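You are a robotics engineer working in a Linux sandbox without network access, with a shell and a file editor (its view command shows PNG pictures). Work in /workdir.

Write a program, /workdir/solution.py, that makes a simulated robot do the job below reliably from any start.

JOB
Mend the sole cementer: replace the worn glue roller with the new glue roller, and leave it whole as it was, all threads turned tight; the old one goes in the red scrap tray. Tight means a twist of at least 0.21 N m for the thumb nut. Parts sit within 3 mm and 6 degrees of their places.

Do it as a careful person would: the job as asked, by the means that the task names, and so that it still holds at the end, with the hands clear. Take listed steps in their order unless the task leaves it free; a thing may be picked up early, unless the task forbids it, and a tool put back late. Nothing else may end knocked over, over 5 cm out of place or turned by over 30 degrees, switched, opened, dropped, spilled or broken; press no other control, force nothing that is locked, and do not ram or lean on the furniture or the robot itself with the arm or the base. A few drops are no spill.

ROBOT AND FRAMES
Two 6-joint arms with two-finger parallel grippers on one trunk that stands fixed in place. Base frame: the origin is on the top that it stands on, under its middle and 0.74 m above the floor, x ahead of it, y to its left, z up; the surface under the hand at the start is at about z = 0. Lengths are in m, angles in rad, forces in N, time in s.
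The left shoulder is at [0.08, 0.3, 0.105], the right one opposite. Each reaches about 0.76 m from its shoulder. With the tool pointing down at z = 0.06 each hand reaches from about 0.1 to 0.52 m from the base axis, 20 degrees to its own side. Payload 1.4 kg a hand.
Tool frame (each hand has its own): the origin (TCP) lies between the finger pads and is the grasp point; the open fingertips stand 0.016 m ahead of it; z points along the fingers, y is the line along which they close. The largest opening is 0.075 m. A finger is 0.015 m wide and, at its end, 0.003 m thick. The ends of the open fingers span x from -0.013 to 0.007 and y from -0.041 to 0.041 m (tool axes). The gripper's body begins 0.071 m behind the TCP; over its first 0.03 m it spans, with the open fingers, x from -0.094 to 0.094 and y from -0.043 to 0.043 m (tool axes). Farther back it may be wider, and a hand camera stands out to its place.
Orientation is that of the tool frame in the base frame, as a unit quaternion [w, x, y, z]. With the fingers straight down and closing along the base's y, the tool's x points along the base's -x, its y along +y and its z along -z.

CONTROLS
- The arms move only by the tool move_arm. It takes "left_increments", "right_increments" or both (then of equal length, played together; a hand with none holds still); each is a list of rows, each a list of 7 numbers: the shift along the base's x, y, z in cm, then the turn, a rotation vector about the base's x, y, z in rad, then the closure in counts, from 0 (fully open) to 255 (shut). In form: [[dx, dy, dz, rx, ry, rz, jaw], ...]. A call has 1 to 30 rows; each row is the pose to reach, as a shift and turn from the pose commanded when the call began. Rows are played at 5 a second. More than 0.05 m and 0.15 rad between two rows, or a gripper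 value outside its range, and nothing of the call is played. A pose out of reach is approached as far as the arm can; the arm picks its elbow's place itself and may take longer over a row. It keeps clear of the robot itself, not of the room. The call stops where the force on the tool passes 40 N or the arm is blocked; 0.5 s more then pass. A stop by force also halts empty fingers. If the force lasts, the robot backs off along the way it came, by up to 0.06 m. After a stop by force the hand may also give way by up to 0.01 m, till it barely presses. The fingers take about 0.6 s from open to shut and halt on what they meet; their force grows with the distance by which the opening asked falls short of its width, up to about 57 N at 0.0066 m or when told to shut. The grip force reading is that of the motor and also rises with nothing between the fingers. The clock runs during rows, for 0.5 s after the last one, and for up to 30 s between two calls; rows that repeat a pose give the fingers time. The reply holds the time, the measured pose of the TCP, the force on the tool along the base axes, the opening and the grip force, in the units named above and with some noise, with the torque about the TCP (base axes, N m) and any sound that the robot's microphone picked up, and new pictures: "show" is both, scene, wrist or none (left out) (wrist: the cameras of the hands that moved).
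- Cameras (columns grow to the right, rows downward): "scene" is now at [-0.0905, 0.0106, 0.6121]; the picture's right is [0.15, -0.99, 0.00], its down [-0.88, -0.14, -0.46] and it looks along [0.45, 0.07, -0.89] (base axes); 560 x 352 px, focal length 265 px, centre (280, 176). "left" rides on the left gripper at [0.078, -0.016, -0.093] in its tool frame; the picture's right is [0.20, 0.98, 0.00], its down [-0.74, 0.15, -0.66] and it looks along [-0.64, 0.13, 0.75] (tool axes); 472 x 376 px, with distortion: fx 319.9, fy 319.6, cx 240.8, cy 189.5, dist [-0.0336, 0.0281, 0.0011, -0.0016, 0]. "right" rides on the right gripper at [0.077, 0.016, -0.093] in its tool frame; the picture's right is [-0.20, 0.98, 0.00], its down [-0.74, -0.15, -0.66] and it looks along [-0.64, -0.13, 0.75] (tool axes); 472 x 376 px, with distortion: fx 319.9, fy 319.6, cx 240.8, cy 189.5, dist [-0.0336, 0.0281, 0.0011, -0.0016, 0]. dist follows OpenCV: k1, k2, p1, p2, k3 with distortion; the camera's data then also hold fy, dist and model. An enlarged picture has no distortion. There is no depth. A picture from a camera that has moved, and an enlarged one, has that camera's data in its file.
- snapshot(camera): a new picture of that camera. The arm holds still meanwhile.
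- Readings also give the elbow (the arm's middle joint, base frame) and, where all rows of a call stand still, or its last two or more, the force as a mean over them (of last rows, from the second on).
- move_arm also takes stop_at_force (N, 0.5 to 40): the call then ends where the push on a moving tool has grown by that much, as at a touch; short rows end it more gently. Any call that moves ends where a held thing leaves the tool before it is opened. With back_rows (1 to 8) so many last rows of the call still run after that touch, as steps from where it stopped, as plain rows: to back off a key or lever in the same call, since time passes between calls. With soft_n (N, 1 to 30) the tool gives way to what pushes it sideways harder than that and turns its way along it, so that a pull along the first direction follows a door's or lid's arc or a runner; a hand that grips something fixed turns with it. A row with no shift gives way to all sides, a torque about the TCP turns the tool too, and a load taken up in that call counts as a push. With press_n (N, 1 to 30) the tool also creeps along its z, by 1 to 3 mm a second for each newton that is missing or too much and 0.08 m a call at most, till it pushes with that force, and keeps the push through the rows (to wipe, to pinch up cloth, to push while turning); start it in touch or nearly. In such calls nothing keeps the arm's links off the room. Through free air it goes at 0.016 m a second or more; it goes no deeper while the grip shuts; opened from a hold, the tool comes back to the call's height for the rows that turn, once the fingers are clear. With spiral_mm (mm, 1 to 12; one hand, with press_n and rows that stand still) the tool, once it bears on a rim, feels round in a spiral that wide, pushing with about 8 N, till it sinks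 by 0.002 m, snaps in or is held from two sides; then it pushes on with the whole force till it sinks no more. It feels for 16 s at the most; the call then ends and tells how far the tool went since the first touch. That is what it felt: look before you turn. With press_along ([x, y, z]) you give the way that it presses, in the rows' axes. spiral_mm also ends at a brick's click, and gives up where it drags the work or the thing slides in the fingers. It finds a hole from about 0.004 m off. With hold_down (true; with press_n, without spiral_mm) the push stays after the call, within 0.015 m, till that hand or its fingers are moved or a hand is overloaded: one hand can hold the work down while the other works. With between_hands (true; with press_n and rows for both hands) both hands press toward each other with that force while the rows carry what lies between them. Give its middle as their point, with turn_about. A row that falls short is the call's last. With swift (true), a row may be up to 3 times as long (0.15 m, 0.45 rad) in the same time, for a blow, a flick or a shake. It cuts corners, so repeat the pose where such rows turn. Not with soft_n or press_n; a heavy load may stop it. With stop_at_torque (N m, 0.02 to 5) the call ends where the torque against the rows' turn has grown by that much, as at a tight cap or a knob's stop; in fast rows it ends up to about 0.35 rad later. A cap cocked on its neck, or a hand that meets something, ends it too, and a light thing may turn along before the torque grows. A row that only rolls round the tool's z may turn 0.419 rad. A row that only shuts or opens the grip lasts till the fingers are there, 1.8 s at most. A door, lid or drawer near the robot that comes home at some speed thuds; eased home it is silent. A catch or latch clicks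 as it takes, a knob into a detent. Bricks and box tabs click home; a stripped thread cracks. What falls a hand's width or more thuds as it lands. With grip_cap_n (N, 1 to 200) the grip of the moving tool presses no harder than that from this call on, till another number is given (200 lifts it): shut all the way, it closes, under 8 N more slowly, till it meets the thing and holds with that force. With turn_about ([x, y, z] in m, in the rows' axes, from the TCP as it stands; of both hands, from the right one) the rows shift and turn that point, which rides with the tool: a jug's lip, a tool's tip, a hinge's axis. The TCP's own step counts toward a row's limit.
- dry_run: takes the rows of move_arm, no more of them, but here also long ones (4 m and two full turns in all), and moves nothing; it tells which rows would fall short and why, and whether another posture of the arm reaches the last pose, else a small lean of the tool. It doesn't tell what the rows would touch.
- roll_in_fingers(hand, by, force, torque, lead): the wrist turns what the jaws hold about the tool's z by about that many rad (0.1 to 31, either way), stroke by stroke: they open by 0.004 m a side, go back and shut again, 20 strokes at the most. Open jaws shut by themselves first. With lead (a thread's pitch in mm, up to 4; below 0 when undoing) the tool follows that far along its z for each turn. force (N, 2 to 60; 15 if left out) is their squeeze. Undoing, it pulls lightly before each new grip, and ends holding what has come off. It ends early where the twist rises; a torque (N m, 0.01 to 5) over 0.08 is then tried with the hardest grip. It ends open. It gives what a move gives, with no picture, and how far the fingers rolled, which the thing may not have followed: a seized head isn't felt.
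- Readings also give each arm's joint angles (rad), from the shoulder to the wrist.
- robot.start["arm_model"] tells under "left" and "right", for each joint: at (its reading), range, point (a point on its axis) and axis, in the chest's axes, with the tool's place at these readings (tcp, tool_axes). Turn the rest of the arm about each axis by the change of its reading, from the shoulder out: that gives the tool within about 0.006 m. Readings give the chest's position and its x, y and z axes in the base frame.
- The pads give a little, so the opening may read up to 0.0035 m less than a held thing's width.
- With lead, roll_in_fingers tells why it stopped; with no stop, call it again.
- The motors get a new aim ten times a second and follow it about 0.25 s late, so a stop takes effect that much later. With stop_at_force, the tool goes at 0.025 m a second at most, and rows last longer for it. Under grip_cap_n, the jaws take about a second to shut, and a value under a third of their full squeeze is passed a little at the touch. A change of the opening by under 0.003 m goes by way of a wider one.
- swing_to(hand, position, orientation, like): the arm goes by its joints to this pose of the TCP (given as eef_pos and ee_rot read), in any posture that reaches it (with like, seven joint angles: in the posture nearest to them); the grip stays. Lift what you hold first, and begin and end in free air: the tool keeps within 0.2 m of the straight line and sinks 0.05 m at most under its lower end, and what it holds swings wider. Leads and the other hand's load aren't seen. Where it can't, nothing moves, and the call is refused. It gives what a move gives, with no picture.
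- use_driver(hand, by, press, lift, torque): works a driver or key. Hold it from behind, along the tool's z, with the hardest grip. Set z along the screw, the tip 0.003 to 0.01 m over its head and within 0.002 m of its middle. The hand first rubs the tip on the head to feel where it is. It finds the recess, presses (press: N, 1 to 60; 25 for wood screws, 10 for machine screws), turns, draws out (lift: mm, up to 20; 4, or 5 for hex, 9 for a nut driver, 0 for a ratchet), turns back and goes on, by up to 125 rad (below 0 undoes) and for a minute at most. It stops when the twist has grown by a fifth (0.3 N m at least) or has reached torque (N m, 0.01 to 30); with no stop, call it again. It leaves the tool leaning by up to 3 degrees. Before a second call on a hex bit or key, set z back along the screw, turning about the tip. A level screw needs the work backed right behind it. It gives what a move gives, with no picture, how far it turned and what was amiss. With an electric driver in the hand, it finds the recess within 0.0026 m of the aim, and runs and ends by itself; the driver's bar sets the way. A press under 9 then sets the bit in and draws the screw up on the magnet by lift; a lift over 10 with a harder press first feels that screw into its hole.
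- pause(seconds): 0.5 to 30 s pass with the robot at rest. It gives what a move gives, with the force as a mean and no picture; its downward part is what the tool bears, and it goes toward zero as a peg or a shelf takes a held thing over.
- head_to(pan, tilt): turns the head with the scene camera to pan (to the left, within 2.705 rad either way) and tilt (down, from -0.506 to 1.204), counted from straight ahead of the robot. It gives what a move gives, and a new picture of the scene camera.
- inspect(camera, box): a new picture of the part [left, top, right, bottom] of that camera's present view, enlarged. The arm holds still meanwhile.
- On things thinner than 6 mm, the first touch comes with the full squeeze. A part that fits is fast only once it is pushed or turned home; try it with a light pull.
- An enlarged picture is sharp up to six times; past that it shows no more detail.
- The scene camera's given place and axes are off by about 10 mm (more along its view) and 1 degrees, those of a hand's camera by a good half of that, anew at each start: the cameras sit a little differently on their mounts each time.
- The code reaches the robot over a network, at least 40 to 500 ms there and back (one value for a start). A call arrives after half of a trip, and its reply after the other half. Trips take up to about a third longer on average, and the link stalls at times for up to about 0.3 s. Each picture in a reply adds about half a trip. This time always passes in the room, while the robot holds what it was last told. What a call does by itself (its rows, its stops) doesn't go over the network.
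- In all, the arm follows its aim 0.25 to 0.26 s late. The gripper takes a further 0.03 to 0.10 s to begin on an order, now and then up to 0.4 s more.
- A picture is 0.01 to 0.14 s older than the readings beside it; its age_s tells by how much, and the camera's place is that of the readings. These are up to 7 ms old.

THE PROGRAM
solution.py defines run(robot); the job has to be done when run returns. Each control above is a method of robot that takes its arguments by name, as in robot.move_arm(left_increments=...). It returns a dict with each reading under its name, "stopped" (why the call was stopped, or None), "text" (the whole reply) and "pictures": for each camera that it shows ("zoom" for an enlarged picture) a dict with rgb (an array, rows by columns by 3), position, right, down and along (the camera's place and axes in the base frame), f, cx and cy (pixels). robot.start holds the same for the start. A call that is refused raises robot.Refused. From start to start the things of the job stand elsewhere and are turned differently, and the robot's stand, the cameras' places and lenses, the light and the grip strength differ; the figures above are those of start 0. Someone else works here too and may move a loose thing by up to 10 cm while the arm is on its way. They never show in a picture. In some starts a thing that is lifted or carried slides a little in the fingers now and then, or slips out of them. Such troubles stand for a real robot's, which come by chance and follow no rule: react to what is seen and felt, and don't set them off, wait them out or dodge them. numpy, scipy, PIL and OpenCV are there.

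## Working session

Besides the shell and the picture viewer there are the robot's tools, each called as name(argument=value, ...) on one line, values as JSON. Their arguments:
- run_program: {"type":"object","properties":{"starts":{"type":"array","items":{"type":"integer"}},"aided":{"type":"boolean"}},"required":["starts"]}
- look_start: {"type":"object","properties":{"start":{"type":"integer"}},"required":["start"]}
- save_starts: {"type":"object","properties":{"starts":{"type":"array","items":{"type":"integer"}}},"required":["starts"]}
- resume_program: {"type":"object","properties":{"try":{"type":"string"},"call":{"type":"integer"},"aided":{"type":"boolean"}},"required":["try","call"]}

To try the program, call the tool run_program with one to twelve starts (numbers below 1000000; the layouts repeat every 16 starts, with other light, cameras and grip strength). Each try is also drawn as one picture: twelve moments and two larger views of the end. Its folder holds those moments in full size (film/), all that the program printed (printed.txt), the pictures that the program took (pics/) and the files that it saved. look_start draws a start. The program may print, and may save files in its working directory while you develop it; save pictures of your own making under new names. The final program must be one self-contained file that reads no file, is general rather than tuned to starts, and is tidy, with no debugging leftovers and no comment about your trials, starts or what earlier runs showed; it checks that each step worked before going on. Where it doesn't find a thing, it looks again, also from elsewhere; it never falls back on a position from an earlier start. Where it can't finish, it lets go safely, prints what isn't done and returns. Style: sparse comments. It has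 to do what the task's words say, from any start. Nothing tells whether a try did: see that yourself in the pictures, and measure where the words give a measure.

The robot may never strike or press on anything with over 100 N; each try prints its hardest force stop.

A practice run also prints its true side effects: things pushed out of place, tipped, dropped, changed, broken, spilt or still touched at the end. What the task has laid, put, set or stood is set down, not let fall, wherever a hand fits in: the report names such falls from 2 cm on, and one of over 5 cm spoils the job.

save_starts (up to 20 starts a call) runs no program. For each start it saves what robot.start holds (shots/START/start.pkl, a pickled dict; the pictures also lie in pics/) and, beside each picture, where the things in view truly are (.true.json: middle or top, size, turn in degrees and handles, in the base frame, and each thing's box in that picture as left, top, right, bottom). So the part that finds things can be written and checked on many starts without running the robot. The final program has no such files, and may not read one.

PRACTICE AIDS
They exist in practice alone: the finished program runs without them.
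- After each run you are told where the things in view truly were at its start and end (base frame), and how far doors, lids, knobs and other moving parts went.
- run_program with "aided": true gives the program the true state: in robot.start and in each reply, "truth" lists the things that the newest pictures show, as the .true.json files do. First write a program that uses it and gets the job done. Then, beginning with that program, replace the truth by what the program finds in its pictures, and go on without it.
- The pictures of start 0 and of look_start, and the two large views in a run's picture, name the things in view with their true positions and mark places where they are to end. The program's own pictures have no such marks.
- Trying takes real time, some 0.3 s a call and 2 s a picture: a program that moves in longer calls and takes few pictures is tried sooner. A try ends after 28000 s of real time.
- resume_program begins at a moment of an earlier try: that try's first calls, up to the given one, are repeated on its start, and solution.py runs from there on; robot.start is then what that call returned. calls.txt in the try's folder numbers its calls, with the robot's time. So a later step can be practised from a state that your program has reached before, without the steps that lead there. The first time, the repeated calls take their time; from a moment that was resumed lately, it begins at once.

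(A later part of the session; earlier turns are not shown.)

```bash
cd /workdir; cat src/e_world.py
```

```text
# ---------------------------------------------------------------- looking

def colour_mask(view, colour):
    r, g, b = np.moveaxis(view.rgb + 5, -1, 0)
    grey = (r < 1.4 * b) & (g < 1.12 * r) & (b < 1.3 * r)
    level = np.median(r)
    return dict(green=(g > 1.25 * r) & (g > 1.1 * b), red=(r > 2.4 * g) & (g < 1.5 * b),
                orange=(r > 1.85 * g) & (g > 1.7 * b), brass=(g > 2.6 * b) & (r < 2.2 * g),
                black=grey & (r < 0.6 * level), plate=grey & (r > 0.8 * level),
                steel=grey & (r > 0.6 * level))[colour].astype(np.uint8)


# A patch of colour: how unlikely it is, where it lies, the point of the thing that it shows, and to within how many mm.
Patch = namedtuple("Patch", "oddness spot middle doubt")


class Bench:
    """What is known of the things on the bench, and the ways to look at them."""

    def __init__(self, robot):
        self.link = Link(robot)
        left, right = self.arms = [Arm(self.link, name) for name in ("left", "right")]
        self.worn, self.new = GlueRoller("worn", left, (172, 130)), GlueRoller("new", right, (-30, -235))
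        self.nuts = [Nut(left, (170, -50)), Nut(right, (170, -145))]
        self.upper = [Block(right, (172, -235)), Block(left, (172, 40)), PressureRoller(right, (0, -235)),
                      Plate(left, (100, -3)), *self.nuts]
        self.frame = Thing("sole cementer", FRAME, [("green", (37, 20, 12), 170)],
                           riders=[(part.shape, part.seat) for part in (self.worn, *self.upper)])
        self.cradle = Thing("cradle", CRADLE, [("orange", (0, 0, 30), 68)], riders=[(self.new.shape, pose(Z * 0.03))])
        self.tray = Thing("scrap tray", TRAY, [("red", (0, 0, 15), 155)], twofold=True)
        self.leaflet = Thing("leaflet", LEAFLET, [("green", (-84, -154, 0), 45)], lies=[turn(Y * 54 * DEG) @ -Z])
        self.stand = Thing("robot", STAND, T=np.eye(4))
        self.loose = [self.tray, self.worn, self.new, *self.upper]
        self.parts = [self.frame, self.cradle, self.leaflet, self.stand, *self.loose]
        self.head_mount = self.head_error = np.eye(4)
        self.wide = View(robot.start["pictures"]["scene"])

    def known(self, without=()):
        for arm in self.arms:
            if arm.load:
                arm.load.T = arm.T @ arm.load.held
        return [thing for thing in self.parts if thing.T is not None and thing not in without]

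    def bodies(self, without=()):
        return [(thing.shape, thing.T) for thing in self.known(without)]

    def home(self, part):
        return self.frame.T @ part.seat

    def misfit(self, part):
        """How far a part is from its seat, in the machine's axes."""
        return gap(part.aligned(inv(self.frame.T) @ part.T, part.seat), part.seat)

    def head_view(self, picture):
        view = View(picture)
        view.T = view.read @ self.head_error
        view.hidden = view.cover([cloud for arm in self.arms for cloud in arm.limbs()])
        return view

    def face(self, point):
        way = point - self.wide.eye
        pan, tilt = np.arctan2(way[1], way[0]), min(np.arctan2(-way[2], norm(way[:2])), 1.2)
        self.head_error = self.head_mount
        self.wide = self.head_view(self.link.call("head_to", pan=float(pan), tilt=float(tilt))["pictures"]["scene"])
        if self.frame.T is not None:
            self.head_error = inv(self.wide.read) @ self.registered(self.wide, 5).T
        return self.wide

    def closeup(self, points, margin=1.1):
        if angle(points.mean(0) - self.wide.eye, self.wide.T[:3, 2]) > 24 * DEG:
            self.face(points.mean(0))
        pixels, size = self.wide.project(points), self.wide.size
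        half = size / 2 * np.clip((np.ptp(pixels, axis=0) * margin / size).max(), 1 / 6, 1)
        middle = np.clip((pixels.min(0) + pixels.max(0)) / 2, half, size - half)
        box = [int(round(edge)) for edge in (*(middle - half), *(middle + half))]
        return self.head_view(self.link.call("inspect", camera="scene", box=box)["pictures"]["zoom"])

    def hand_view(self, arm):
        view = View(self.link.call("snapshot", camera=arm.name)["pictures"][arm.name])
        view.T = arm.mount
        root = np.r_[FINGER[[0, 12]], [(-75, 2, -62), (6, 45, -62)]]
        pieces = FINGER[3:9], FINGER[[1, 3, 8, 10]], FINGER[[0, 1, 10, 11]], FINGER[[0, 11, 12]], root
        clouds = [points * MM for piece in pieces for points in fingers(arm.width, np.r_[piece, piece * [1, 0, 1]])]
        view.hidden = view.cover([*clouds, list(product((-0.1, 0), (-0.1, 0.1), [-0.064]))], 3)
        view.T = arm.T @ arm.mount
        return view

    def calibrate_mount(self, arm):
        """Tell from the fingers' silhouettes how the camera sits on the hand."""
        view = View(self.link.call("snapshot", camera=arm.name)["pictures"][arm.name])
        view.T = stated = inv(arm.read_pose()) @ view.read
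        shape = [Outline("black", points) for points in fingers(arm.width)]
        fit = Fit([view], [(shape, np.eye(4))], stated, spread([3.5, 3.5, 7], 0.4))
        arm.mount = inv(fit.motion) @ stated
        note("mount", arm.name, fit.match, fit.motion)
        return fit.match > 0.65

    def landmarks(self, but=None):
        """The bodies of the frame and of the parts that sit in it, and those of all else."""
        machine = [self.frame] + [part for part in self.loose if part.seated and part is not but]
        return [(part.shape, part.T) for part in machine], self.bodies(machine)

    def sight(self, arm):
        """Take a picture with the hand camera and correct the arm's pose by the machine in it."""
        view, T = self.hand_view(arm), arm.T
        bodies, others = self.landmarks()
        for width in (1.3, 2, 3):
            fit = Fit([view], bodies, pose(T[:3, 3]), width ** 2 * (arm.doubt() + np.diag(spread(1, 0.3) ** 2)), others)
            if fit.match > 0.5 and fit.count > 40:
                arm.learn(inv(fit.motion) @ T, fit.covariance)
                view.T = inv(fit.motion) @ view.T
                break
        note("sight", f"{arm.name} n={fit.count:.0f} w={width} sd={np.sqrt(np.diag(fit.covariance))[:3].max()/MM:.1f}", fit.match, pose(-fit.step[:3], turn(-fit.step[3:])), view, bodies, others)
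        return view

    def registered(self, view, mm, but=None):
        """A view from the head, set right by the machine in it."""
        bodies, others = self.landmarks(but)
        fit = Fit([view], bodies, self.frame.T, spread([mm, mm, 1.2], 0.2), others)
        if fit.match > 0.4:
            view.T = inv(fit.motion) @ view.T
        note("watch", mm, fit.match, pose(fit.step[:3], turn(fit.step[3:])))
        return view

    def watch(self, part):
        view = self.closeup(np.r_[apply(part.T, part.corners), apply(self.frame.T, self.frame.corners)], 1.05)
        return self.registered(view, 3, part)

    def measure(self, thing, views, doubt):
        """Fit a thing to the views; tell whether it was there."""
        others, fit = self.bodies([thing]), None
        for width in (1, 3):
            again = Fit(views, [(thing.shape, thing.T)], pose(thing.T[:3, 3], self.frame.T[:3, :3]), width * doubt, others)
            if not fit or again.match > fit.match + 0.05:
                fit = again
            if fit.match > 0.75:
                break
        found = fit.match > 0.42 and fit.count > 8
        for view in views:
            note("measure", f"{thing.name} n={fit.count:.0f}", fit.match, pose(fit.step[:3], turn(fit.step[3:])), view, [(thing.shape, fit.motion @ thing.T)], others)
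        if found:
            thing.T = thing.aligned(fit.motion @ thing.T, thing.T)
            for arm in self.arms:
                if arm.load is thing:
                    thing.held = inv(arm.T) @ thing.T
        check(self, thing)
        return found or fit.expected < 12

    def expect(self, thing, views, doubt):
        if not self.measure(thing, views, doubt):
            if all(arm.load is not thing for arm in self.arms):
                thing.lose()
            raise Trouble(f"the {thing.name} is not where it was")

    def settled(self, thing, T):
        """A pose set level on the low, flat ground under it, if it is nearly so."""
        down = min((S[:3, :3] @ lie for S in thing.spins(T) for lie in thing.lies), key=lambda down: down[2])
        level = thing.aligned(pose(T[:3, 3], swing(down, -Z) @ T[:3, :3]), T)
        tilt = norm(apply(level, thing.corners) - apply(T, thing.corners)).max()
        floor = np.median(Relief(self.known([thing])).under(apply(level, thing.sample)))
        level = thing.resting(level, floor)
        return level if tilt < 0.005 and floor < 0.02 and -0.006 < level[2, 3] - T[2, 3] < 0.011 else T

    def confirm(self, thing):
        """Tell from the head whether a thing still lies where it was left."""
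        thing.T = self.settled(thing, thing.T)
        view = self.closeup(apply(thing.T, thing.corners), 2)
        return self.measure(thing, [view], spread([2.5, 2.5, 0.3], [0.5, 0.5, 3]))

    def patches(self, view, thing):
        """Patches of a thing's colours that nothing known accounts for."""
        found = []
        for colour, middle, size in thing.marks:
            alike = [apply(T, solid.corners()) for shape, T in self.bodies([thing]) for solid in shape
                     if solid.colour == "paper" or norm(tint(COLOURS[solid.colour]) - tint(COLOURS[colour])) < 0.15]
            mask = colour_mask(view, colour) & (1 - view.hidden) & (1 - view.cover(alike, 3))
            _, _, stats, centres = cv2.connectedComponentsWithStats(cv2.morphologyEx(mask, cv2.MORPH_CLOSE, np.ones((5, 5))))
            for area, spot in zip(stats[1:, 4], view.on_plane(centres, 0.03)[1:]):
                oddness = abs(np.log(area / (size * MM * view.f / norm(spot - view.eye)) ** 2))
                if oddness < 2.2 and abs(spot[0] - 0.25) < 0.4 and abs(spot[1]) < 0.65:
                    far = 0 if thing.last is None else norm(spot[:2] - thing.last[:2, 3]) / 0.2
                    found.append(Patch(oddness + far, spot, np.multiply(middle, MM), 2 + size * (1 + oddness) / 10))
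        return found

    def guesses(self, view, thing, patch, down, ground):
        """Yield poses of a thing at rest that put its mark on a patch, with how well their edges fit."""
        ray, others = patch.spot - view.eye, self.bodies([thing])
        line = view.eye + np.outer((np.arange(0.19, 0, -0.003) - view.eye[2]) / ray[2], ray)
        points = np.r_[thing.corners, thing.sample] - patch.middle
        yaws = np.arange(-180, 180, 12) * DEG
        if thing.twofold:
            yaws = yaws[::2] / 2 + (0 if thing.last is None else yaw_of(thing.last))
        if thing.axis is not None and abs(thing.axis @ down) > 0.99:
            yaws = [0]
        for yaw in yaws:
            R = turn(Z * yaw) @ swing(down, -Z)
            air = np.array([ground.headroom(line[:, None] + points @ R.T),
                            line[:, 2] + (points @ R[2]).min() - ground.under(line)])
            lands = (air[:, :-1] > 0.0015) & (air[:, 1:] <= 0.0015) & (air[:, 1:] > -0.005)
            for point in line[1:][lands.any(0)]:
                T = pose(point - R @ patch.middle, R)
                trace = Trace(view, thing.bodies(T), others)
                if len(trace.points) > 10:
                    tries = RNG.standard_normal((500, 6)) * spread([patch.doubt, patch.doubt, 0], [1, 1, 5])
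                    reach = max(4, patch.doubt * MM / 4 * view.f / norm(point - view.eye))
                    scores = trace.scores(pose(point), tries, reach) / (trace.weight[:260].sum() + 10)
                    step = tries[scores.argmax()]
                    yield scores.max(), thing.aligned(pose(point + step[:3], turn(step[3:])) @ pose(-point) @ T, T)

    def rate(self, view, thing, T, doubt):
        """Fit a pose to a view and rate it by its edges, the colours between them and how much of it shows."""
        others = self.bodies([thing])
        doubt = spread([doubt, doubt, 4], [thing.wobble, thing.wobble, 5])
        fit = Fit([view], thing.bodies(T), pose(T[:3, 3]), doubt, others)
        T = thing.aligned(fit.motion @ T, T)
        pixels = view.project(apply(T, thing.sample))
        (near, _, own, _), (far, _, behind, _) = (cast(view, pixels, bodies) for bodies in (thing.bodies(T), others))
        seen, tints = view.shows(pixels) & (near < far), view.lookup(view.tint, pixels)
        alike = (seen & (norm(tints - own) < norm(tints - behind) + 0.1)).sum() / (seen.sum() + 1)
        return fit.count / (fit.expected + 10) * min(1, alike / 0.7) * min(1, seen.mean() / 0.55) ** 0.5, T

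    def find(self, view, thing, patch):
        """The pose of a thing that best explains a patch, with its rating."""
        ground, results = Relief(self.known([thing])), [(0, None)]
        for odds, down in thing.attitudes():
            guesses = sorted(self.guesses(view, thing, patch, down, ground), key=lambda guess: -guess[0])
            ratings = [self.rate(view, thing, T, 4 + patch.doubt / 3) for _, T in guesses[:3]]
            results += [(odds * match, T) for match, T in ratings]
        match, T = max(results, key=lambda result: result[0])
        note("find", f"{thing.name} odd={patch.oddness:.1f}", match, T, view, thing.bodies(T) if T is not None else None, self.bodies([thing]))
        return match, T

    def candidates(self, thing, view, enlarge=False):
        """Yield rated poses at which a view may show a thing."""
        places = []
        if thing.last is not None:
            if Relief(self.known([thing])).headroom(apply(thing.last, thing.surface)) < 0.01:
                places.append(self.settled(thing, thing.last))
            if isinstance(thing, Part) and norm((thing.last - self.home(thing))[:2, 3]) < 0.05:
                places.append(shifted(self.home(thing), Z * 0.004))
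        for T in places:
            close = self.closeup(apply(T, thing.corners), 2) if enlarge else view
            match, T = self.rate(close, thing, T, 5)
            note("recall", thing.name, match, T, close, thing.bodies(T), self.bodies([thing]))
            yield match, T
        for patch in sorted(self.patches(view, thing), key=lambda patch: patch.oddness)[:4]:
            around = patch.spot + unit(CUBE) * norm(thing.corners - patch.middle).max()
            yield self.find(self.closeup(around, 1.5) if enlarge else view, thing, patch)

    def survey(self, thing):
        """Yield what the head finds of a thing ahead and to either side."""
        for y in (0, 0.36, -0.36):
            middle = np.array([0.24, y, 0])
            view = self.face(middle)
            if isinstance(thing, Part):
                view = self.closeup(middle + CUBE * (0.22, 0.25, 0), 1)
            yield from self.candidates(thing, view, enlarge=thing is not self.leaflet)

    def choose(self, thing, candidates):
        """Take a thing to be at the best of some poses, or at the first that leaves no doubt."""
        best = 0.5
        for match, T in candidates:
            if match > best:
                best, chosen = match, T
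            if best > 0.68:
                break
        if best > 0.5:
            thing.T = self.settled(thing, chosen)
        return best > 0.5

    def locate_things(self):
        """Find the machine, make its foot the world's level, and find what stands round it."""
        if not self.choose(self.frame, self.survey(self.frame)):
            raise Trouble("the sole cementer is nowhere to be seen")
        T = self.frame.T
        view = self.closeup(apply(T, self.frame.corners))
        fit = Fit([view], self.frame.bodies(T), T, spread(8, 1.5))
        T = fit.motion @ T
        self.frame.T = pose(view.on_plane(view.project(T[:3, 3]), 0)[0], turn(Z * yaw_of(T)))
        self.head_mount = self.head_error = inv(view.read) @ self.frame.T @ inv(T) @ view.T
        note("machine", "", fit.match, self.frame.T)
        for nut in self.nuts:
            heading = nut.arm.bearing(self.home(nut)[:3, 3]) + nut.arm.side * np.pi / 2
            nut.seat = spun(nut.seat, Z * (heading - yaw_of(T)))
        for part in (self.worn, *self.upper):
            part.T, part.seated = self.home(part), True
        for thing in (self.cradle, self.leaflet):
            self.choose(thing, self.survey(thing))
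        if self.cradle.T is not None:
            self.new.T = shifted(self.cradle.T, Z * 0.03)
```

```bash
cd /workdir; cat src/d_arm.py
```

```text
# ---------------------------------------------------------------- arms

class Link:
    """The robot's controls, with the newest readings."""

    def __init__(self, robot):
        self.robot = robot
        self.readings = dict(robot.start)

    def call(self, name, **arguments):
        try:
            reply = getattr(self.robot, name)(**arguments)
        except self.robot.Refused as refusal:
            raise Trouble(f"{name} was refused: {refusal}") from refusal
        self.readings.update(reply)
        return reply


class Arm:
    """One arm, driven in world poses by way of what its camera has shown about its readings."""

    STICTION = np.array([0.28, 0.47, 0.47, 0.35, 0.35, 0.33]) * DEG
    STIFFNESS = np.array([80, 80, 80, 10, 10, 10])
    OPEN = 0.075

    def __init__(self, link, name):
        self.link, self.name, self.side = link, name, 1 if name == "left" else -1
        model = link.readings["arm_model"][name]
        self.used = norm(np.array(model["axis"])) > 0.5
        self.axes, self.points, self.zero, self.limits = (np.array(model[key], float)[self.used]
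                                                          for key in ("axis", "point", "at", "range"))
        self.chest = pose(link.readings["chest position"])
        self.shoulder = apply(self.chest, self.points[0])
        self.flange = pose(model["tcp"], turn(rotvec(np.array(model["tool_axes"]).T)))
        self.q = self.aim = self.solve(self.read_pose(), self.zero)
        self.bias = np.zeros(6)
        self.play = np.zeros(6)
        self.travel = np.zeros(6)
        self.opening = self.OPEN
        self.sightings = []
        self.mount = None
        self.load, self.load_width = None, 0

    def reading(self, key):
        return np.array(self.link.readings[f"{self.name}_{key}"], float)

    def read_pose(self):
        return pose(self.reading("eef_pos"), Rotation.from_quat(np.roll(self.reading("ee_rot"), -1)).as_matrix())

    @property
    def width(self):
        return float(self.reading("width"))

    @property
    def T(self):
        return nudged(self.forward(self.q)[0], self.error(self.q))

    def forward(self, q):
        T, axes, points = self.chest, [], []
        for axis, point, R in zip(unit(self.axes), self.points, turn(unit(self.axes) * (q - self.zero)[:, None])):
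            axes.append(T[:3, :3] @ axis)
            points.append(apply(T, point))
            T = T @ pose(point - R @ point, R)
        T = T @ self.flange
        return T, np.c_[np.cross(axes, T[:3, 3] - points), axes].T

    def solve(self, T, q):
        for _ in range(30):
            here, J = self.forward(q)
            step = np.linalg.solve(J.T @ J + 1e-5 * np.eye(6), J.T @ gap(T, here))
            q = q + step / max(1, 2 * abs(step).max())
            if abs(step).max() < 1e-4:
                break
        return q

    def joints_for(self, T, q):
        for _ in range(3):
            q = self.solve(nudged(T, -self.error(q)), q)
        return q

    def reaches(self, T, margin=0.04):
        q = self.joints_for(T, self.zero)
        inside = (q > self.limits[:, 0] + margin) & (q < self.limits[:, 1] - margin)
        return inside.all() and norm(gap(T, nudged(self.forward(q)[0], self.error(q)))) < 0.01

    def serves(self, point):
        """Whether a point is far enough from where the other arm rests."""
        return point[1] * self.side > -0.18

    def sweep(self, goal):
        """Poses from here to a goal as the joints would go, at an evenly changing height."""
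        start, end = self.T, self.joints_for(goal, self.zero)
        count = int(max(abs(end - self.q).max() / 0.12, norm(gap(goal, start)[:3]) / 0.02)) + 2
        way = [nudged(self.forward(q)[0], self.error(q)) for q in np.linspace(self.q, end, count)]
        return [shifted(T, Z * (z - T[2, 3])) for T, z in zip(way, np.linspace(start[2, 3], goal[2, 3], count))]

    def tipped(self, T, angle):
        """T with the fingers leaning farther away from the shoulder, which lets the arm reach higher."""
        return nudged(T, np.r_[0, 0, 0, unit(np.cross(T[:3, 3] - self.shoulder, Z)) * angle])

    def limbs(self):
        """Clouds of points round the arm's links and its hand."""
        T = self.T
        joints = [self.shoulder, self.reading("elbow"), *apply(T, [(-0.045, 0, -0.25), (-0.045, 0, -0.19)])]
        ball = np.r_[unit(CUBE), np.eye(3), -np.eye(3)] * 0.06
        return [*(np.r_[a + ball, b + ball] for a, b in zip(joints, joints[1:])),
                *(apply(T, box.corners()) for box in hand(self.width / MM))]

    def bearing(self, point):
        return np.arctan2(*(point - self.shoulder)[1::-1])

    # The error of the readings is a Gaussian process: fixed offsets of the joints, the base and the
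    # camera, a part that drifts with posture, the gears' play, and a part that any motion renews.

    def state(self, q):
        T, J = self.forward(q)
        base = np.c_[np.r_[X, 0, 0, 0] * 0.01, np.r_[Y, 0, 0, 0] * 0.01, np.r_[Z, 0, 0, 0] * 0.001]
        tool = np.kron(np.eye(2), T[:3, :3]) * spread(0.7, 0.4)
        fixed = np.c_[J * 2.2 * DEG, J * self.play * 0.2 * DEG, base, tool]
        return q, self.travel + abs(q - self.q), J, fixed

    @staticmethod
    def kernel(these, those):
        (qa, ta, Ja, Fa), (qb, tb, Jb, Fb) = (map(np.array, zip(*states)) for states in (these, those))
        drift = (0.35 * DEG) ** 2 * np.exp(-0.5 * (((qa[:, None] - qb) * [1, 4, 3, 3, 2, 0.7]) ** 2).sum(-1))
        fresh = (0.15 * DEG) ** 2 * np.exp(-abs(ta[:, None] - tb) / (3 * DEG))
        blocks = np.einsum("aij,abj,bkj->aibk", Ja, drift[..., None] + fresh, Jb)
        return blocks.reshape(6 * len(qa), -1) + np.vstack(Fa) @ np.vstack(Fb).T

    def error(self, q):
        if not self.sightings:
            return np.zeros(6)
        return self.kernel([self.state(q)], self.states) @ self.weights

    def doubt(self):
        now = [self.state(self.q)]
        if not self.sightings:
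            return self.kernel(now, now)
        cross = self.kernel(now, self.states)
        return self.kernel(now, now) - cross @ self.inverse @ cross.T

    def learn(self, T, covariance):
        noise = covariance + np.diag(spread(0.15, 0.06) ** 2)
        self.sightings.append((self.state(self.q), gap(T, self.forward(self.q)[0]), noise))
        del self.sightings[8:-40]
        self.states, errors, noises = zip(*self.sightings)
        self.inverse = np.linalg.inv(self.kernel(self.states, self.states) + block_diag(*noises))
        self.weights = self.inverse @ np.concatenate(errors)

    def sag(self, q):
        """How far the joints give under the load."""
        if not self.load:
            return np.zeros(6)
        T, J = self.forward(q)
        lever = T[:3, :3] @ apply(self.load.held, self.load.centroid)
        return self.load.weight * J.T @ np.r_[Z, np.cross(lever, Z)] / self.STIFFNESS

    @property
    def lead(self):
        return self.aim - self.q - self.bias - self.sag(self.q)

    def follow(self, path, **options):
        """Play world poses as rows. Each joint is led by as much as its friction holds it back."""
        q, lead, aims = self.q, np.clip(self.lead, -self.STICTION, self.STICTION), []
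        for T in path:
            goal = self.joints_for(T, q)
            q, lead = goal, np.clip(lead + 3 * (goal - q), -self.STICTION, self.STICTION)
            aims.append(q + lead + self.bias + self.sag(q))
        return self.drive(aims, **options)

    def drive(self, aims, opening=None, touch=False, **options):
        """Send joint aims. Unless the hand may touch something, what they miss is learnt as a bias."""
        if opening is not None:
            self.opening = opening
        jaw = float(np.clip(255 * (1 - self.opening / self.OPEN), 0, 255))
        poses = [self.forward(self.aim)[0]]
        for aim in aims:
            poses += between(poses[-1], self.forward(aim)[0], 0.048, 0.4 if options.get("swift") else 0.145)
        rows = [[*map(float, gap(T, poses[0]) * [100, 100, 100, 1, 1, 1]), jaw] for T in poses[1:]]
        reply = self.link.call("move_arm", **{f"{self.name}_increments": rows}, **options)
        q = self.solve(self.read_pose(), self.reading("joint angles")[self.used])
        self.travel = self.travel + abs(q - self.q)
        self.play = np.clip(self.play + (q - self.q) / (0.25 * DEG), -1, 1)
        self.q, self.aim = q, aims[-1]
        if reply["stopped"] or "out of reach" in reply["text"]:
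            self.aim = q
        elif not touch:
            self.bias = self.bias + 0.6 * (self.lead - np.clip(self.lead, -self.STICTION, self.STICTION))
        if self.load and self.width < 0.6 * self.load_width:
            self.load.T = self.T @ self.load.held
            self.load.lose()
            name, self.load = self.load.name, None
            raise Trouble(f"the {name} slipped out of the fingers")
        return reply

    def move(self, *goals, pace=0.03, **options):
        path = [self.T]
        for goal in goals:
            path += between(path[-1], goal, pace, 0.13)
        for stretch in np.array_split(path[1:], (len(path) + 25) // 27):
            reply = self.follow(stretch, **options)
            if reply["stopped"]:
                raise Trouble(f"the {self.name} arm was stopped: {reply['stopped']}")
        return reply

    def settle(self, goal, points=((0, 0, 0),), within=1.0 * MM, tries=4):
        """Creep until these points of the tool are at their places."""
        bias = self.bias
        for _ in range(tries):
            if norm((apply(goal, points) - apply(self.T, points)) * [1, 1, 0.6]).max() < within:
                break
            self.follow([goal])
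            self.bias = np.clip(self.bias, bias - 0.5 * DEG, bias + 0.5 * DEG)

    def grip(self, opening):
        """Let the joints go slack where they are, then move the fingers."""
        return self.drive([self.q + self.bias] * 2, opening, touch=True)
```

```bash
cd /workdir; sed -n 1,270p src/f_job.py
```

```text
# ---------------------------------------------------------------- handling

def hump(values):
    """The lowest profile over the values that only rises and then only falls."""
    return np.minimum(np.maximum.accumulate(values), np.maximum.accumulate(values[::-1])[::-1])


class Handler(Bench):
    """Picks things up, carries them and sets them down."""

    def travel(self, arm, goal, opening=None, clearance=0.012):
        """Go to above a pose, over everything in between, leaning the hand where the height needs it."""
        relief = Relief(self.known([arm.load]), 0.012)
        points = hand_surface(round(max(arm.width, opening or 0) / MM), hollow=False)
        if arm.load:
            points = np.r_[points, apply(arm.load.held, arm.load.surface)]
        way = arm.sweep(goal)
        tips = np.zeros(len(way))
        for _ in range(14):
            path = [arm.tipped(T, tip) for T, tip in zip(way, tips)]
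            least = [T[2, 3] + max(0, clearance - relief.headroom(apply(T, points))) for T in path]
            heights = hump(maximum_filter1d(least, 3))
            path = [shifted(T, Z * (z - T[2, 3])) for T, z in zip([*path, path[-1]], [*heights, least[-1]])]
            short = np.array([not arm.reaches(T) for T in path[:-1]])
            if not short.any():
                say("travel", arm.name, "top %.0f end %.0f tip %.0f %.0f %.0f" % (heights.max() / MM, least[-1] / MM, tips[0] / DEG, tips.max() / DEG, tips[-1] / DEG))
                return arm.move(path[0], *path[:-1], *path[-2:], opening=opening)
            tips = hump(tips + short * 3 * DEG)
        raise Trouble(f"a place is out of the {arm.name} arm's reach")

    def rest(self, arm):
        goal = pose(arm.shoulder * [1, 1, 0] + (0.22, 0.03 * arm.side, 0.17), hand_down(0, 10 * DEG))
        if not arm.opening:
            arm.grip(min(arm.width + 0.016, arm.OPEN))
        if norm(gap(goal, arm.T)[:2]) > 0.03 or arm.T[2, 3] < 0.14:
            self.travel(arm, goal)

    def get_bearings(self, arm):
        """Look at the machine from three sides to learn how far the arm's readings are off."""
        middle, sure = self.frame.T[:3, 3], self.calibrate_mount(arm)
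        for aside, degrees in ((0, -20), (0.03, 35), (-0.04, -50)):
            heading = arm.bearing(middle) + arm.side * degrees * DEG
            place = middle + turn(Z * arm.bearing(middle)) @ (-0.035, -arm.side * aside, 0.2)
            self.travel(arm, pose(place, hand_down(heading, 15 * DEG)), clearance=0.02 if arm.sightings else 0.045)
            sure = sure or self.calibrate_mount(arm)
            self.sight(arm)
        if len(arm.sightings) < 2:
            raise Trouble(f"the {arm.name} hand's camera does not find the machine")

    def at_machine(self, part):
        """Whether a part is in, on or over the machine's upright frame."""
        return (abs(apply(inv(self.frame.T) @ part.T, part.surface)[:, :2]) < (0.034, 0.07)).all(1).any()

    def perched(self, part):
        return part.foot() > 0.016 or self.at_machine(part)

    def views(self, arm, part):
        return [self.sight(arm)] + ([self.watch(part)] if self.at_machine(part) else [])

    def scout(self, thing):
        """Yield what the head and then the hand cameras find of a thing."""
        hints = [] if thing.last is None else [(0.5, thing.last)]
        for hint in self.survey(thing):
            hints.append(hint)
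            yield hint
        places = [T[:3, 3] for match, T in sorted(hints, key=lambda hint: -hint[0])[:3] if match > 0.3]
        ring = apply(self.frame.T, [(0.12, -0.05, 0), (0, -0.14, 0), (-0.08, 0, 0), (0, 0, 0), (0, 0.16, 0),
                                    (0.14, 0.1, 0), (0.12, 0.3, 0), (0.12, -0.2, 0), (0.05, -0.35, 0)])
        for place in [*places, *ring]:
            arm = min(self.arms, key=lambda arm: norm(place - arm.shoulder))
            heading = arm.bearing(place)
            goal = pose(place * [1, 1, 0] + turn(Z * heading) @ (-0.07, 0, 0.17), hand_down(heading, 0))
            if arm.reaches(arm.tipped(goal, 15 * DEG)):
                self.travel(arm, goal, arm.OPEN, clearance=0.04)
                view = self.sight(arm)
                self.rest(arm)
                yield from self.candidates(thing, view)

    def take_stock(self):
        """Make sure where every loose thing is."""
        for thing in self.loose:
            if thing.T is not None and not thing.seated and not self.confirm(thing):
                thing.lose()
        for thing in self.loose:
            if thing.T is None:
                if not self.choose(thing, self.scout(thing)):
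                    raise Trouble(f"the {thing.name} is nowhere to be seen")
                if isinstance(thing, Part):
                    thing.judge(self.misfit(thing))
                check(self, thing)

    def holds(self, part, grips):
        """Yield the part's poses, and the grips on them, that the open hand can come down to."""
        relief = Relief(self.known())
        for T, grip in product(part.spins(part.T), grips):
            tool = T @ grip.tool
            if tool[2, 2] < -0.55 and abs(tool[2, 1]) < 0.6:
                if relief.headroom(apply(tool, hand_surface(grip.opening))) > 0.001:
                    yield T, grip

    def handy(self, part):
        """Whether a part lies so that its own arm can take it with the usual grip."""
        misfit = self.misfit(part)
        if norm(misfit[:2]) < 0.005 and norm(misfit[3:]) < 10 * DEG:
            part.T = part.aligned(part.T, self.home(part))
            return True
        for T, grip in self.holds(part, [part.usual]):
            if part.arm.serves(T[:3, 3]) and part.arm.reaches(T @ grip.tool):
                part.T = T
                return True
        return False

    @staticmethod
    def righting(part, T, tool, opening, leeway):
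        """The rank and attitude of the most upright lie in which a part can be set down from a grip."""
        points = apply(tool, hand_corners(opening))
        for rank, (down, short) in enumerate(product(part.lies, (0, 6, 12))):
            R = swing(T[:3, :3] @ down, -Z, short * DEG) @ T[:3, :3]
            if (points @ R[2]).min() + leeway > (part.corners @ R[2]).min() and abs(tool[:3, 1] @ R[2]) < 0.47:
                return rank, R
        return 99, T[:3, :3]

    def plan(self, part):
        """The arm and grip with which to take a part that is to lie handy beside the machine."""
        if self.handy(part):
            return part.arm, part.usual
        options = []
        for spare, cost in ((18, 0), (32, 0.3), (10, 1.5)):
            for T, grip in self.holds(part, part.grips(spare)):
                rank, R = self.righting(part, T, grip.tool, grip.opening, -0.001)
                slant = max((T @ grip.tool)[2, 2], R[2] @ grip.tool[:3, 2])
                off_centre = norm(apply(grip.tool, np.multiply(part.pad, MM)) - part.centroid) / 0.1
                options.append((rank + cost + slant + off_centre, T, grip))
        for (_, T, grip), arm in product(sorted(options, key=lambda option: option[0])[:150], (part.arm, *self.arms)):
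            if arm.serves(T[:3, 3]) and arm.reaches(T @ grip.tool) and arm.reaches(shifted(T @ grip.tool, Z * 0.03)):
                part.T = T
                say("plan", arm.name, "cost %.2f" % _, len(options), grip.width, grip.opening, (T @ grip.tool)[:3, 2] * 100)
                return arm, grip
        raise Trouble(f"the {part.name} lies where no hand can take it")

    def room(self, arm):
        """A pose on free, flat ground near its spot for what an arm holds."""
        part, tool = arm.load, inv(arm.load.held)
        relief = Relief(self.known([part]), 0.008)
        _, R = self.righting(part, part.T, tool, part.gripped.opening, 0.005)
        R = turn(Z * (yaw_of(self.frame.T @ part.aligned(part.seat, np.eye(4))) - yaw_of(R))) @ R
        steps = 0.1 * np.sinh(np.linspace(-2, 2, 41))
        options = product(range(-180, 180, 30), steps, steps)
        for degrees, x, y in sorted(options, key=lambda option: abs(option[0]) / 600 + norm(option[1:])):
            T = pose(apply(self.frame.T, (*part.spot + (x, y), 0)), turn(Z * degrees * DEG) @ R)
            ground = relief.under(apply(T, np.r_[part.corners, part.sample]))
            if arm.serves(T[:3, 3]) and 0.08 < T[0, 3] < 0.45 and ground.max() < min(ground.min() + 0.003, 0.02):
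                T = part.resting(T, np.median(ground))
                points = apply(T @ tool, hand_surface(part.gripped.opening))
                if (relief.under(points) <= np.maximum(points[:, 2], ground.max())).all() and arm.reaches(T @ tool):
                    say("room", degrees, x / MM, y / MM)
                    return T
        raise Trouble(f"there is no room for the {part.name}")

    def reach_for(self, arm, part, grip):
        """Bring the open fingers round a part, looking at it on the way."""
        looks = [(0.03, spread([8, 8, 2], [2, 2, 8])), (0.012, spread([3, 3, 1.5], [2, 2, 3]))]
        for clearance, doubt in looks[1:] if part.seated else looks:
            self.travel(arm, part.T @ grip.tool, grip.opening * MM, clearance)
            if part.seated:
                self.sight(arm)
            else:
                self.expect(part, self.views(arm, part), doubt)
        goal = part.T @ grip.tool
        arm.move(shifted(goal, Z * min(0.02, arm.T[2, 3] - goal[2, 3])), goal, pace=0.015)
        view = self.sight(arm)
        if not part.seated:
            self.expect(part, [view], spread([2, 2, 1], 1.5))
        arm.settle(part.T @ grip.tool, [np.multiply(part.pad, MM)])

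    @staticmethod
    def seize(arm, part, grip):
        arm.grip(0)
        say("seized", part.name, arm.width, arm.reading("gripper_force"))
        if not 0.85 * grip.width - 1 < arm.width / MM < grip.width + 4:
            raise Trouble(f"the fingers miss the {part.name}")
        part.held, part.gripped = inv(arm.T) @ part.T, grip

    def take(self, arm, part, grip):
        self.reach_for(arm, part, grip)
        if isinstance(part, Nut) and part.seated:
            self.unscrew(part)
        else:
            self.seize(arm, part, grip)
        arm.load, arm.load_width, part.seated = part, arm.width, False
        self.lift(arm)
        self.expect(part, self.views(arm, part), spread(2, 3))

    def lift(self, arm):
        """Raise the load until it is clear of what stood round it."""
        part, start = arm.load, arm.T
        height = 0.011 - Relief(self.known([part]), 0.006).headroom(apply(part.T, part.surface))
        for rise in np.linspace(0, height, int(np.ceil(max(height, 0) / 0.02)) + 1)[1:]:
            goal = shifted(start, Z * rise)
            arm.move(goal, pace=0.008, touch=True)
            say("lift", mmdeg(gap(arm.T, goal)), arm.reading("contact_force"), arm.width)
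            if goal[2, 3] - arm.T[2, 3] > 0.012 and arm.reaches(goal):
                self.wiggle(arm, goal, 0.004)
                if goal[2, 3] - arm.T[2, 3] > 0.012:
                    self.let_go(arm)
                    raise Trouble(f"the {part.name} is stuck")

    @staticmethod
    def wiggle(arm, goal, radius):
        angles = np.arange(1, 19) * np.pi / 3
        path = [nudged(goal, np.r_[np.cos(a), np.sin(a), 0, 0, 0, 3 * np.sin(1.5 * a)] * radius * a / angles[-1])
                for a in angles]
        arm.move(*path, goal, touch=True)

    def set_down(self, arm, T):
        part = arm.load
        self.travel(arm, T @ inv(part.held))
        self.measure(part, [self.sight(arm)], spread(1, 2))
        self.lower(arm, T @ inv(part.held))

    def lower(self, arm, goal):
        """Sink until the ground bears the load, and let go."""
        arm.move(shifted(goal, Z * 0.008), pace=0.015)
        arm.settle(shifted(goal, Z * 0.006), within=1.5 * MM, tries=2)
        for sink in np.arange(0.003, 0.025, 0.003):
            arm.move(shifted(goal, -Z * sink), pace=0.004, touch=True)
            say("down", sink, mmdeg(gap(arm.T, goal)), arm.reading("contact_force"))
            if arm.T[2, 3] - goal[2, 3] + sink > 0.003:
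                break
        self.let_go(arm)

    def let_go(self, arm):
        part = arm.load
        arm.move(arm.T, touch=True)
        part.T, arm.load = arm.T @ part.held, None
        arm.grip(part.gripped.opening * MM)
        self.travel(arm, arm.T)
        self.expect(part, self.views(arm, part), spread([3, 3, 2], 3))
        part.judge(self.misfit(part))

    def park(self, part):
        arm, grip = self.plan(part)
        self.take(arm, part, grip)
        self.set_down(arm, self.room(arm))

    def stand_back(self):
        for arm in self.arms:
            if arm.load:
                self.lift(arm)
                self.set_down(arm, self.room(arm))
            self.rest(arm)


# ---------------------------------------------------------------- the job

class Mechanic(Handler):
    """Takes the machine apart and puts it together again."""

    def line_up(self, arm):
        """Carry the load over its seat and see how it sits in the fingers."""
        part = arm.load
        self.travel(arm, self.home(part) @ inv(part.held))
        self.expect(part, self.views(arm, part), spread(3, 4))
        part.held = part.aligned(part.held, inv(part.usual.tool))
        slide = gap(inv(part.held), part.usual.tool)
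        say("slide", mmdeg(slide))
        if norm(slide[:3] * (1, 0.6, 1)) > 0.009 or norm(slide[3:]) > 8 * DEG:
            raise Trouble(f"the {part.name} sits askew in the fingers")
        goal = self.home(part) @ inv(part.held)
```

```bash
cd /workdir; sed -n 270,510p src/f_job.py; cat drop.py
```

```text
        goal = self.home(part) @ inv(part.held)
        above = shifted(goal, Z * (arm.T[2, 3] - goal[2, 3] - 0.004))
        if arm.reaches(above):
            arm.settle(above, apply(part.held, part.corners), 2 * MM)

    def hover(self, arm, gate, scatter):
        """Hold the load just above a narrow place on the way to its seat; give the tool's pose for the seat."""
        part = arm.load
        arm.move(shifted(self.home(part) @ inv(part.held), Z * (gate + 0.007)), pace=0.01, touch=True)
        self.expect(part, self.views(arm, part), spread(1, 1))
        seat = shifted(self.home(part) @ inv(part.held), np.r_[RNG.normal(0, scatter, 2), 0])
        arm.move(shifted(seat, Z * (gate + 0.003)), pace=0.004)
        arm.settle(shifted(seat, Z * (gate + 0.0025)), apply(part.held, part.corners))
        say("hover", mmdeg(gap(arm.T @ part.held, self.home(part))))
        return seat

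    @staticmethod
    def lag(arm, goal):
        """How far the highest corner of the load has stayed above its place."""
        corners = apply(arm.load.held, arm.load.corners)
        return (apply(arm.T, corners) - apply(goal, corners))[:, 2].max()

    def push(self, arm, goal, allowed):
        arm.move(goal, pace=0.004, touch=True)
        say("push %.1f" % (self.lag(arm, goal) / MM), mmdeg(gap(arm.T @ arm.load.held, self.home(arm.load))), arm.reading("contact_force"))
        if self.lag(arm, goal) > allowed:
            self.wiggle(arm, shifted(goal, Z * (self.lag(arm, goal) - 0.004)), 0.004)
            arm.move(goal, pace=0.004, touch=True)
            say("wiggled %.1f" % (self.lag(arm, goal) / MM), mmdeg(gap(arm.T @ arm.load.held, self.home(arm.load))), arm.reading("contact_force"))
        return self.lag(arm, goal) <= allowed

    def insert(self, arm):
        part = arm.load
        self.line_up(arm)
        for gate, end in zip(part.gates, [*np.add(part.gates[1:], 0.007), -0.003]):
            for attempt in range(8):
                seat = self.hover(arm, gate, 0.15 * attempt * MM)
                heights = np.linspace(gate - 0.008, end, int((gate - end) / 0.018) + 2)
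                if all(self.push(arm, shifted(seat, Z * z), 0.0055) for z in heights) or self.lag(arm, seat) < 0.004:
                    break
            else:
                raise Trouble(f"the {part.name} does not go into its place")
        self.let_go(arm)
        if not part.seated:
            raise Trouble(f"the {part.name} does not sit right")

    def on_stud(self, nut, heading, rise=0.0):
        """The tool's pose round a nut on its stud; heading counts from the middle of the wrist's range."""
        return spun(shifted(self.home(nut), Z * (nut.slack + rise)), Z * heading) @ nut.wrench

    def heading(self, nut):
        return yaw_of(nut.arm.T @ inv(self.on_stud(nut, 0)))

    def scope(self, nut):
        """How far the hand can swing about the stud to either side."""
        for limit in np.array([88, 75, 60]) * DEG:
            if all(nut.arm.reaches(self.on_stud(nut, side * limit, nut.THREAD - nut.slack + 0.006)) for side in SIDES):
                return limit
        return 45 * DEG

    def stroke(self, nut, end, rise=0.0, step=0.125, **options):
        headings = np.linspace(self.heading(nut), end, int(abs(end - self.heading(nut)) / step) + 2)[1:]
        nut.T = shifted(self.home(nut), Z * nut.slack)
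        return nut.arm.follow([self.on_stud(nut, heading, rise) for heading in headings], **options)

    def regrip(self, nut, heading, look):
        """Open the fingers, swing back and grip the nut anew."""
        if not nut.arm.opening:
            nut.arm.grip(0.042)
        nut.wrench = nut.usual.tool
        self.stroke(nut, heading, step=0.25, swift=True)
        if look:
            self.sight(nut.arm)
            check(self, nut)
            self.stroke(nut, heading)
        self.seize(nut.arm, nut, nut.usual)

    def comes_off(self, nut):
        """Pull lightly at a gripped nut."""
        arm, heading = nut.arm, self.heading(nut)
        self.stroke(nut, heading, 0.011, touch=True)
        say("pull %.1f" % (((arm.T @ nut.held)[2, 3] - nut.T[2, 3]) / MM), arm.width, arm.reading("contact_force"))
        if (arm.T @ nut.held)[2, 3] - self.home(nut)[2, 3] - nut.slack > 0.005:
            return True
        self.stroke(nut, heading, touch=True)
        return False

    def unscrew(self, nut):
        nut.tight, nut.wrench = False, nut.usual.tool
        scope = self.scope(nut)
        for count in range(int(12 * np.pi / scope)):
            self.regrip(nut, -scope, count % 4 == 0)
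            self.stroke(nut, scope, 0.002, touch=True)
            nut.slack = min(nut.slack + 0.95 * nut.PITCH * scope / np.pi, nut.THREAD)
            if nut.slack > nut.THREAD - nut.PITCH and self.comes_off(nut):
                say("strokes", count + 1, scope / DEG)
                nut.held = nut.aligned(nut.held, inv(nut.usual.tool))
                return
        raise Trouble("the thumb nut does not come off")

    def start_thread(self, nut):
        """Press the held nut on its stud and turn it until it withstands a light pull."""
        arm = nut.arm
        for attempt in range(6):
            self.line_up(arm)
            seat = self.hover(arm, nut.gates[0], 0.15 * attempt * MM)
            nut.slack, nut.wrench = nut.THREAD, inv(nut.held)
            self.push(arm, shifted(seat, Z * (nut.slack - 0.002)), 0.0035)
            self.stroke(nut, -self.scope(nut), -0.003, touch=True)
            say("turned", mmdeg(gap(arm.T @ nut.held, self.home(nut))), arm.reading("ft_torque") * 100)
            if not self.comes_off(nut):
                arm.load, nut.seated = None, True
                return
        raise Trouble("the thumb nut does not take the thread")

    def screw_down(self, nut):
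        nut.wrench = nut.usual.tool
        arm, scope = nut.arm, self.scope(nut)
        for count in range(int(10 * np.pi / scope)):
            nut.slack = max(nut.slack - 0.95 * nut.PITCH * scope / np.pi, 0)
            self.regrip(nut, scope, count % 4 == 0)
            if self.stroke(nut, -scope, -0.001, touch=True, stop_at_torque=0.12)["stopped"]:
                nut.tight = self.tighten(nut, -scope - 4 * DEG)
                if nut.tight:
                    break
        say("strokes", count + 1, scope / DEG)
        arm.grip(0.042)
        self.stroke(nut, 0, step=0.25, swift=True)
        self.travel(arm, arm.T)
        self.expect(nut, self.views(arm, nut), spread([1, 1, 3], 1))
        nut.judge(self.misfit(nut))
        if not nut.tight:
            raise Trouble("the thumb nut does not come tight")

    def tighten(self, nut, end):
        """Turn on in small steps until the twist, less the joints' friction, is well over what is asked."""
        twists = [0]
        for heading in np.arange(self.heading(nut), end, -4 * DEG)[1:]:
            self.stroke(nut, heading, -0.001, touch=True)
            twists.append(nut.arm.reading("ft_torque")[2])
            say("twist %.0f" % (heading / DEG), twists[-1], "j6 %.1f" % (nut.arm.lead[5] / DEG), nut.arm.width)
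            if min(twists[-2:]) > 0.42:
                return True
        return False

    def fit(self, part):
        if part.seated:
            self.reach_for(part.arm, part, part.usual)
        else:
            self.take(part.arm, part, part.usual)
        if not isinstance(part, Nut):
            return self.insert(part.arm)
        if not part.seated:
            self.start_thread(part)
        self.screw_down(part)

    def in_tray(self, arm):
        """The pose in the middle of the tray for what an arm holds."""
        part = arm.load
        poses = [part.resting(spun(self.tray.T, Z * flip), self.tray.T[2, 3] + 0.004) for flip in (0, np.pi)]
        return min(poses, key=lambda T: abs(arm.joints_for(T @ inv(part.held), arm.zero)[5]))

    def scrap(self, part):
        arm = part.arm
        self.take(arm, part, part.usual)
        for _ in range(3):
            T = self.in_tray(arm)
            self.travel(arm, shifted(T @ inv(part.held), Z * 0.05))
            self.expect(self.tray, [self.sight(arm)], spread([10, 10, 2], [0.5, 0.5, 5]))
            if norm(gap(T, self.in_tray(arm))[:2]) < 0.012:
                break
        self.set_down(arm, self.in_tray(arm))

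    def done(self, part):
        if part is not self.worn:
            return part.seated and (part not in self.nuts or part.tight)
        if part.T is None or self.tray.T is None:
            return False
        return (abs(apply(inv(self.tray.T) @ part.T, part.corners)) < (0.062, 0.117, 0.06)).all()

    def undone(self):
        return [part for part in (self.worn, self.new, *self.upper) if not self.done(part)]

    def next_step(self):
        """What to do next, and with what, going by how things lie."""
        for arm in self.arms:
            if len(arm.sightings) < 2:
                return self.get_bearings, arm
        part, *later = self.undone()
        if part is not self.worn or self.at_machine(part):
            for other in reversed(self.upper):
                if other.seat[2, 3] > part.seat[2, 3] and self.at_machine(other) and other.T[2, 3] > 0.075:
                    return self.park, other
        astray = [other for other in later if not other.seated and self.perched(other)]
        astray += [other for other in ([part] if part is self.worn else [part, *later]) if not self.handy(other)]
        if astray:
            return self.park, max(astray, key=lambda other: other.foot())
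        return (self.scrap if part is self.worn else self.fit), part

    def mend(self):
        self.locate_things()
        setbacks = Counter()
        for _ in staged(self, range(60)):
            try:
                self.stand_back()
                if all(arm.mount is not None for arm in self.arms):
                    self.take_stock()
                if not self.undone():
                    return
                action, subject = self.next_step()
                say("-----", action.__name__, subject.name)
                action(subject)
            except Trouble as trouble:
                say("TROUBLE", trouble)
                setbacks[str(trouble)] += 1
                if setbacks[str(trouble)] > 4:
                    raise
        raise Trouble("too much went wrong")

    def give_up(self):
        """Set down whatever is held, right where it is, and take the hands away."""
        for arm in self.arms:
            with suppress(Trouble):
                if arm.load:
                    drop = Relief(self.known([arm.load])).headroom(apply(arm.load.T, arm.load.surface))
                    self.lower(arm, shifted(arm.T, -Z * drop))
            with suppress(Trouble):
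                self.rest(arm)


def run(robot):
    mechanic = Mechanic(robot)
    try:
        mechanic.mend()
        print("The glue roller is replaced, both thumb nuts are tight and the worn roller lies in the scrap tray.")
    except Trouble as trouble:
        mechanic.give_up()
        print(f"Not finished: {trouble}. Not in place or not tight:", ", ".join(part.name for part in mechanic.undone()))

# ---- dev: emulated slip-outs
DROPS = dict(n=3, carries=range(14), count=-1, last=None, went=0)
def inject(spy, k):
    b = TRUTH.get('b')
    if not b: return
    D = DROPS
    if 'plan' not in D:
        rng = np.random.default_rng(int(spy.start['pictures']['scene']['rgb'].astype(int).sum()))
        D['plan'] = {int(c): rng.uniform(0.01, 0.42) for c in rng.choice(list(D['carries']), D['n'], replace=False)}; say('DROPPLAN', D['plan']); D['seen'] = []
    key = [x for x in k if x.endswith('increments')][0]; arm = b.arms[key.startswith('right')]
    if not arm.load: return
    tag = (id(arm.load), b.new.seated)
    if tag not in D['seen']: D['seen'].append(tag); D['went'] = 0
    c = D['seen'].index(tag)
    if c not in D['plan']: return
    rows = np.array(k[key]); went = D['went'] + np.cumsum(norm(np.diff(np.r_[np.zeros((1, 3)), rows[:, :3]], axis=0))) / 100; D['went'] = went[-1]
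    if went[-1] < D['plan'][c]: return
    i = int(np.argmax(went >= D['plan'].pop(c))); w = arm.width
    jaw = float(255 * (1 - min(w + 0.008, .075) / .075)); still = rows[i, :6].tolist()
    r = spy.move_arm(**{key: rows[:i + 1].tolist()})
    cmd = nudged(arm.forward(arm.aim)[0], rows[i, :6] * [.01, .01, .01, 1, 1, 1]); b.link.readings.update(r)
    back = (gap(arm.read_pose(), cmd) * [100, 100, 100, 1, 1, 1]).tolist()
    spy.move_arm(**{key: [[0.] * 6 + [jaw]] * 3})
    r = dict(spy.move_arm(**{key: [back + [255.]] * 5})); r['stopped'] = 'the held thing left the tool'
    say('DROP', c, arm.load.name, 'from', apply(pose([.175, .07, 0]) @ inv(b.frame.T), (nudged(arm.read_pose(), arm.error(arm.solve(arm.read_pose(), arm.q))) @ arm.load.held)[:3, 3]) / MM, 'width', r[arm.name + '_width'])
    return r
```

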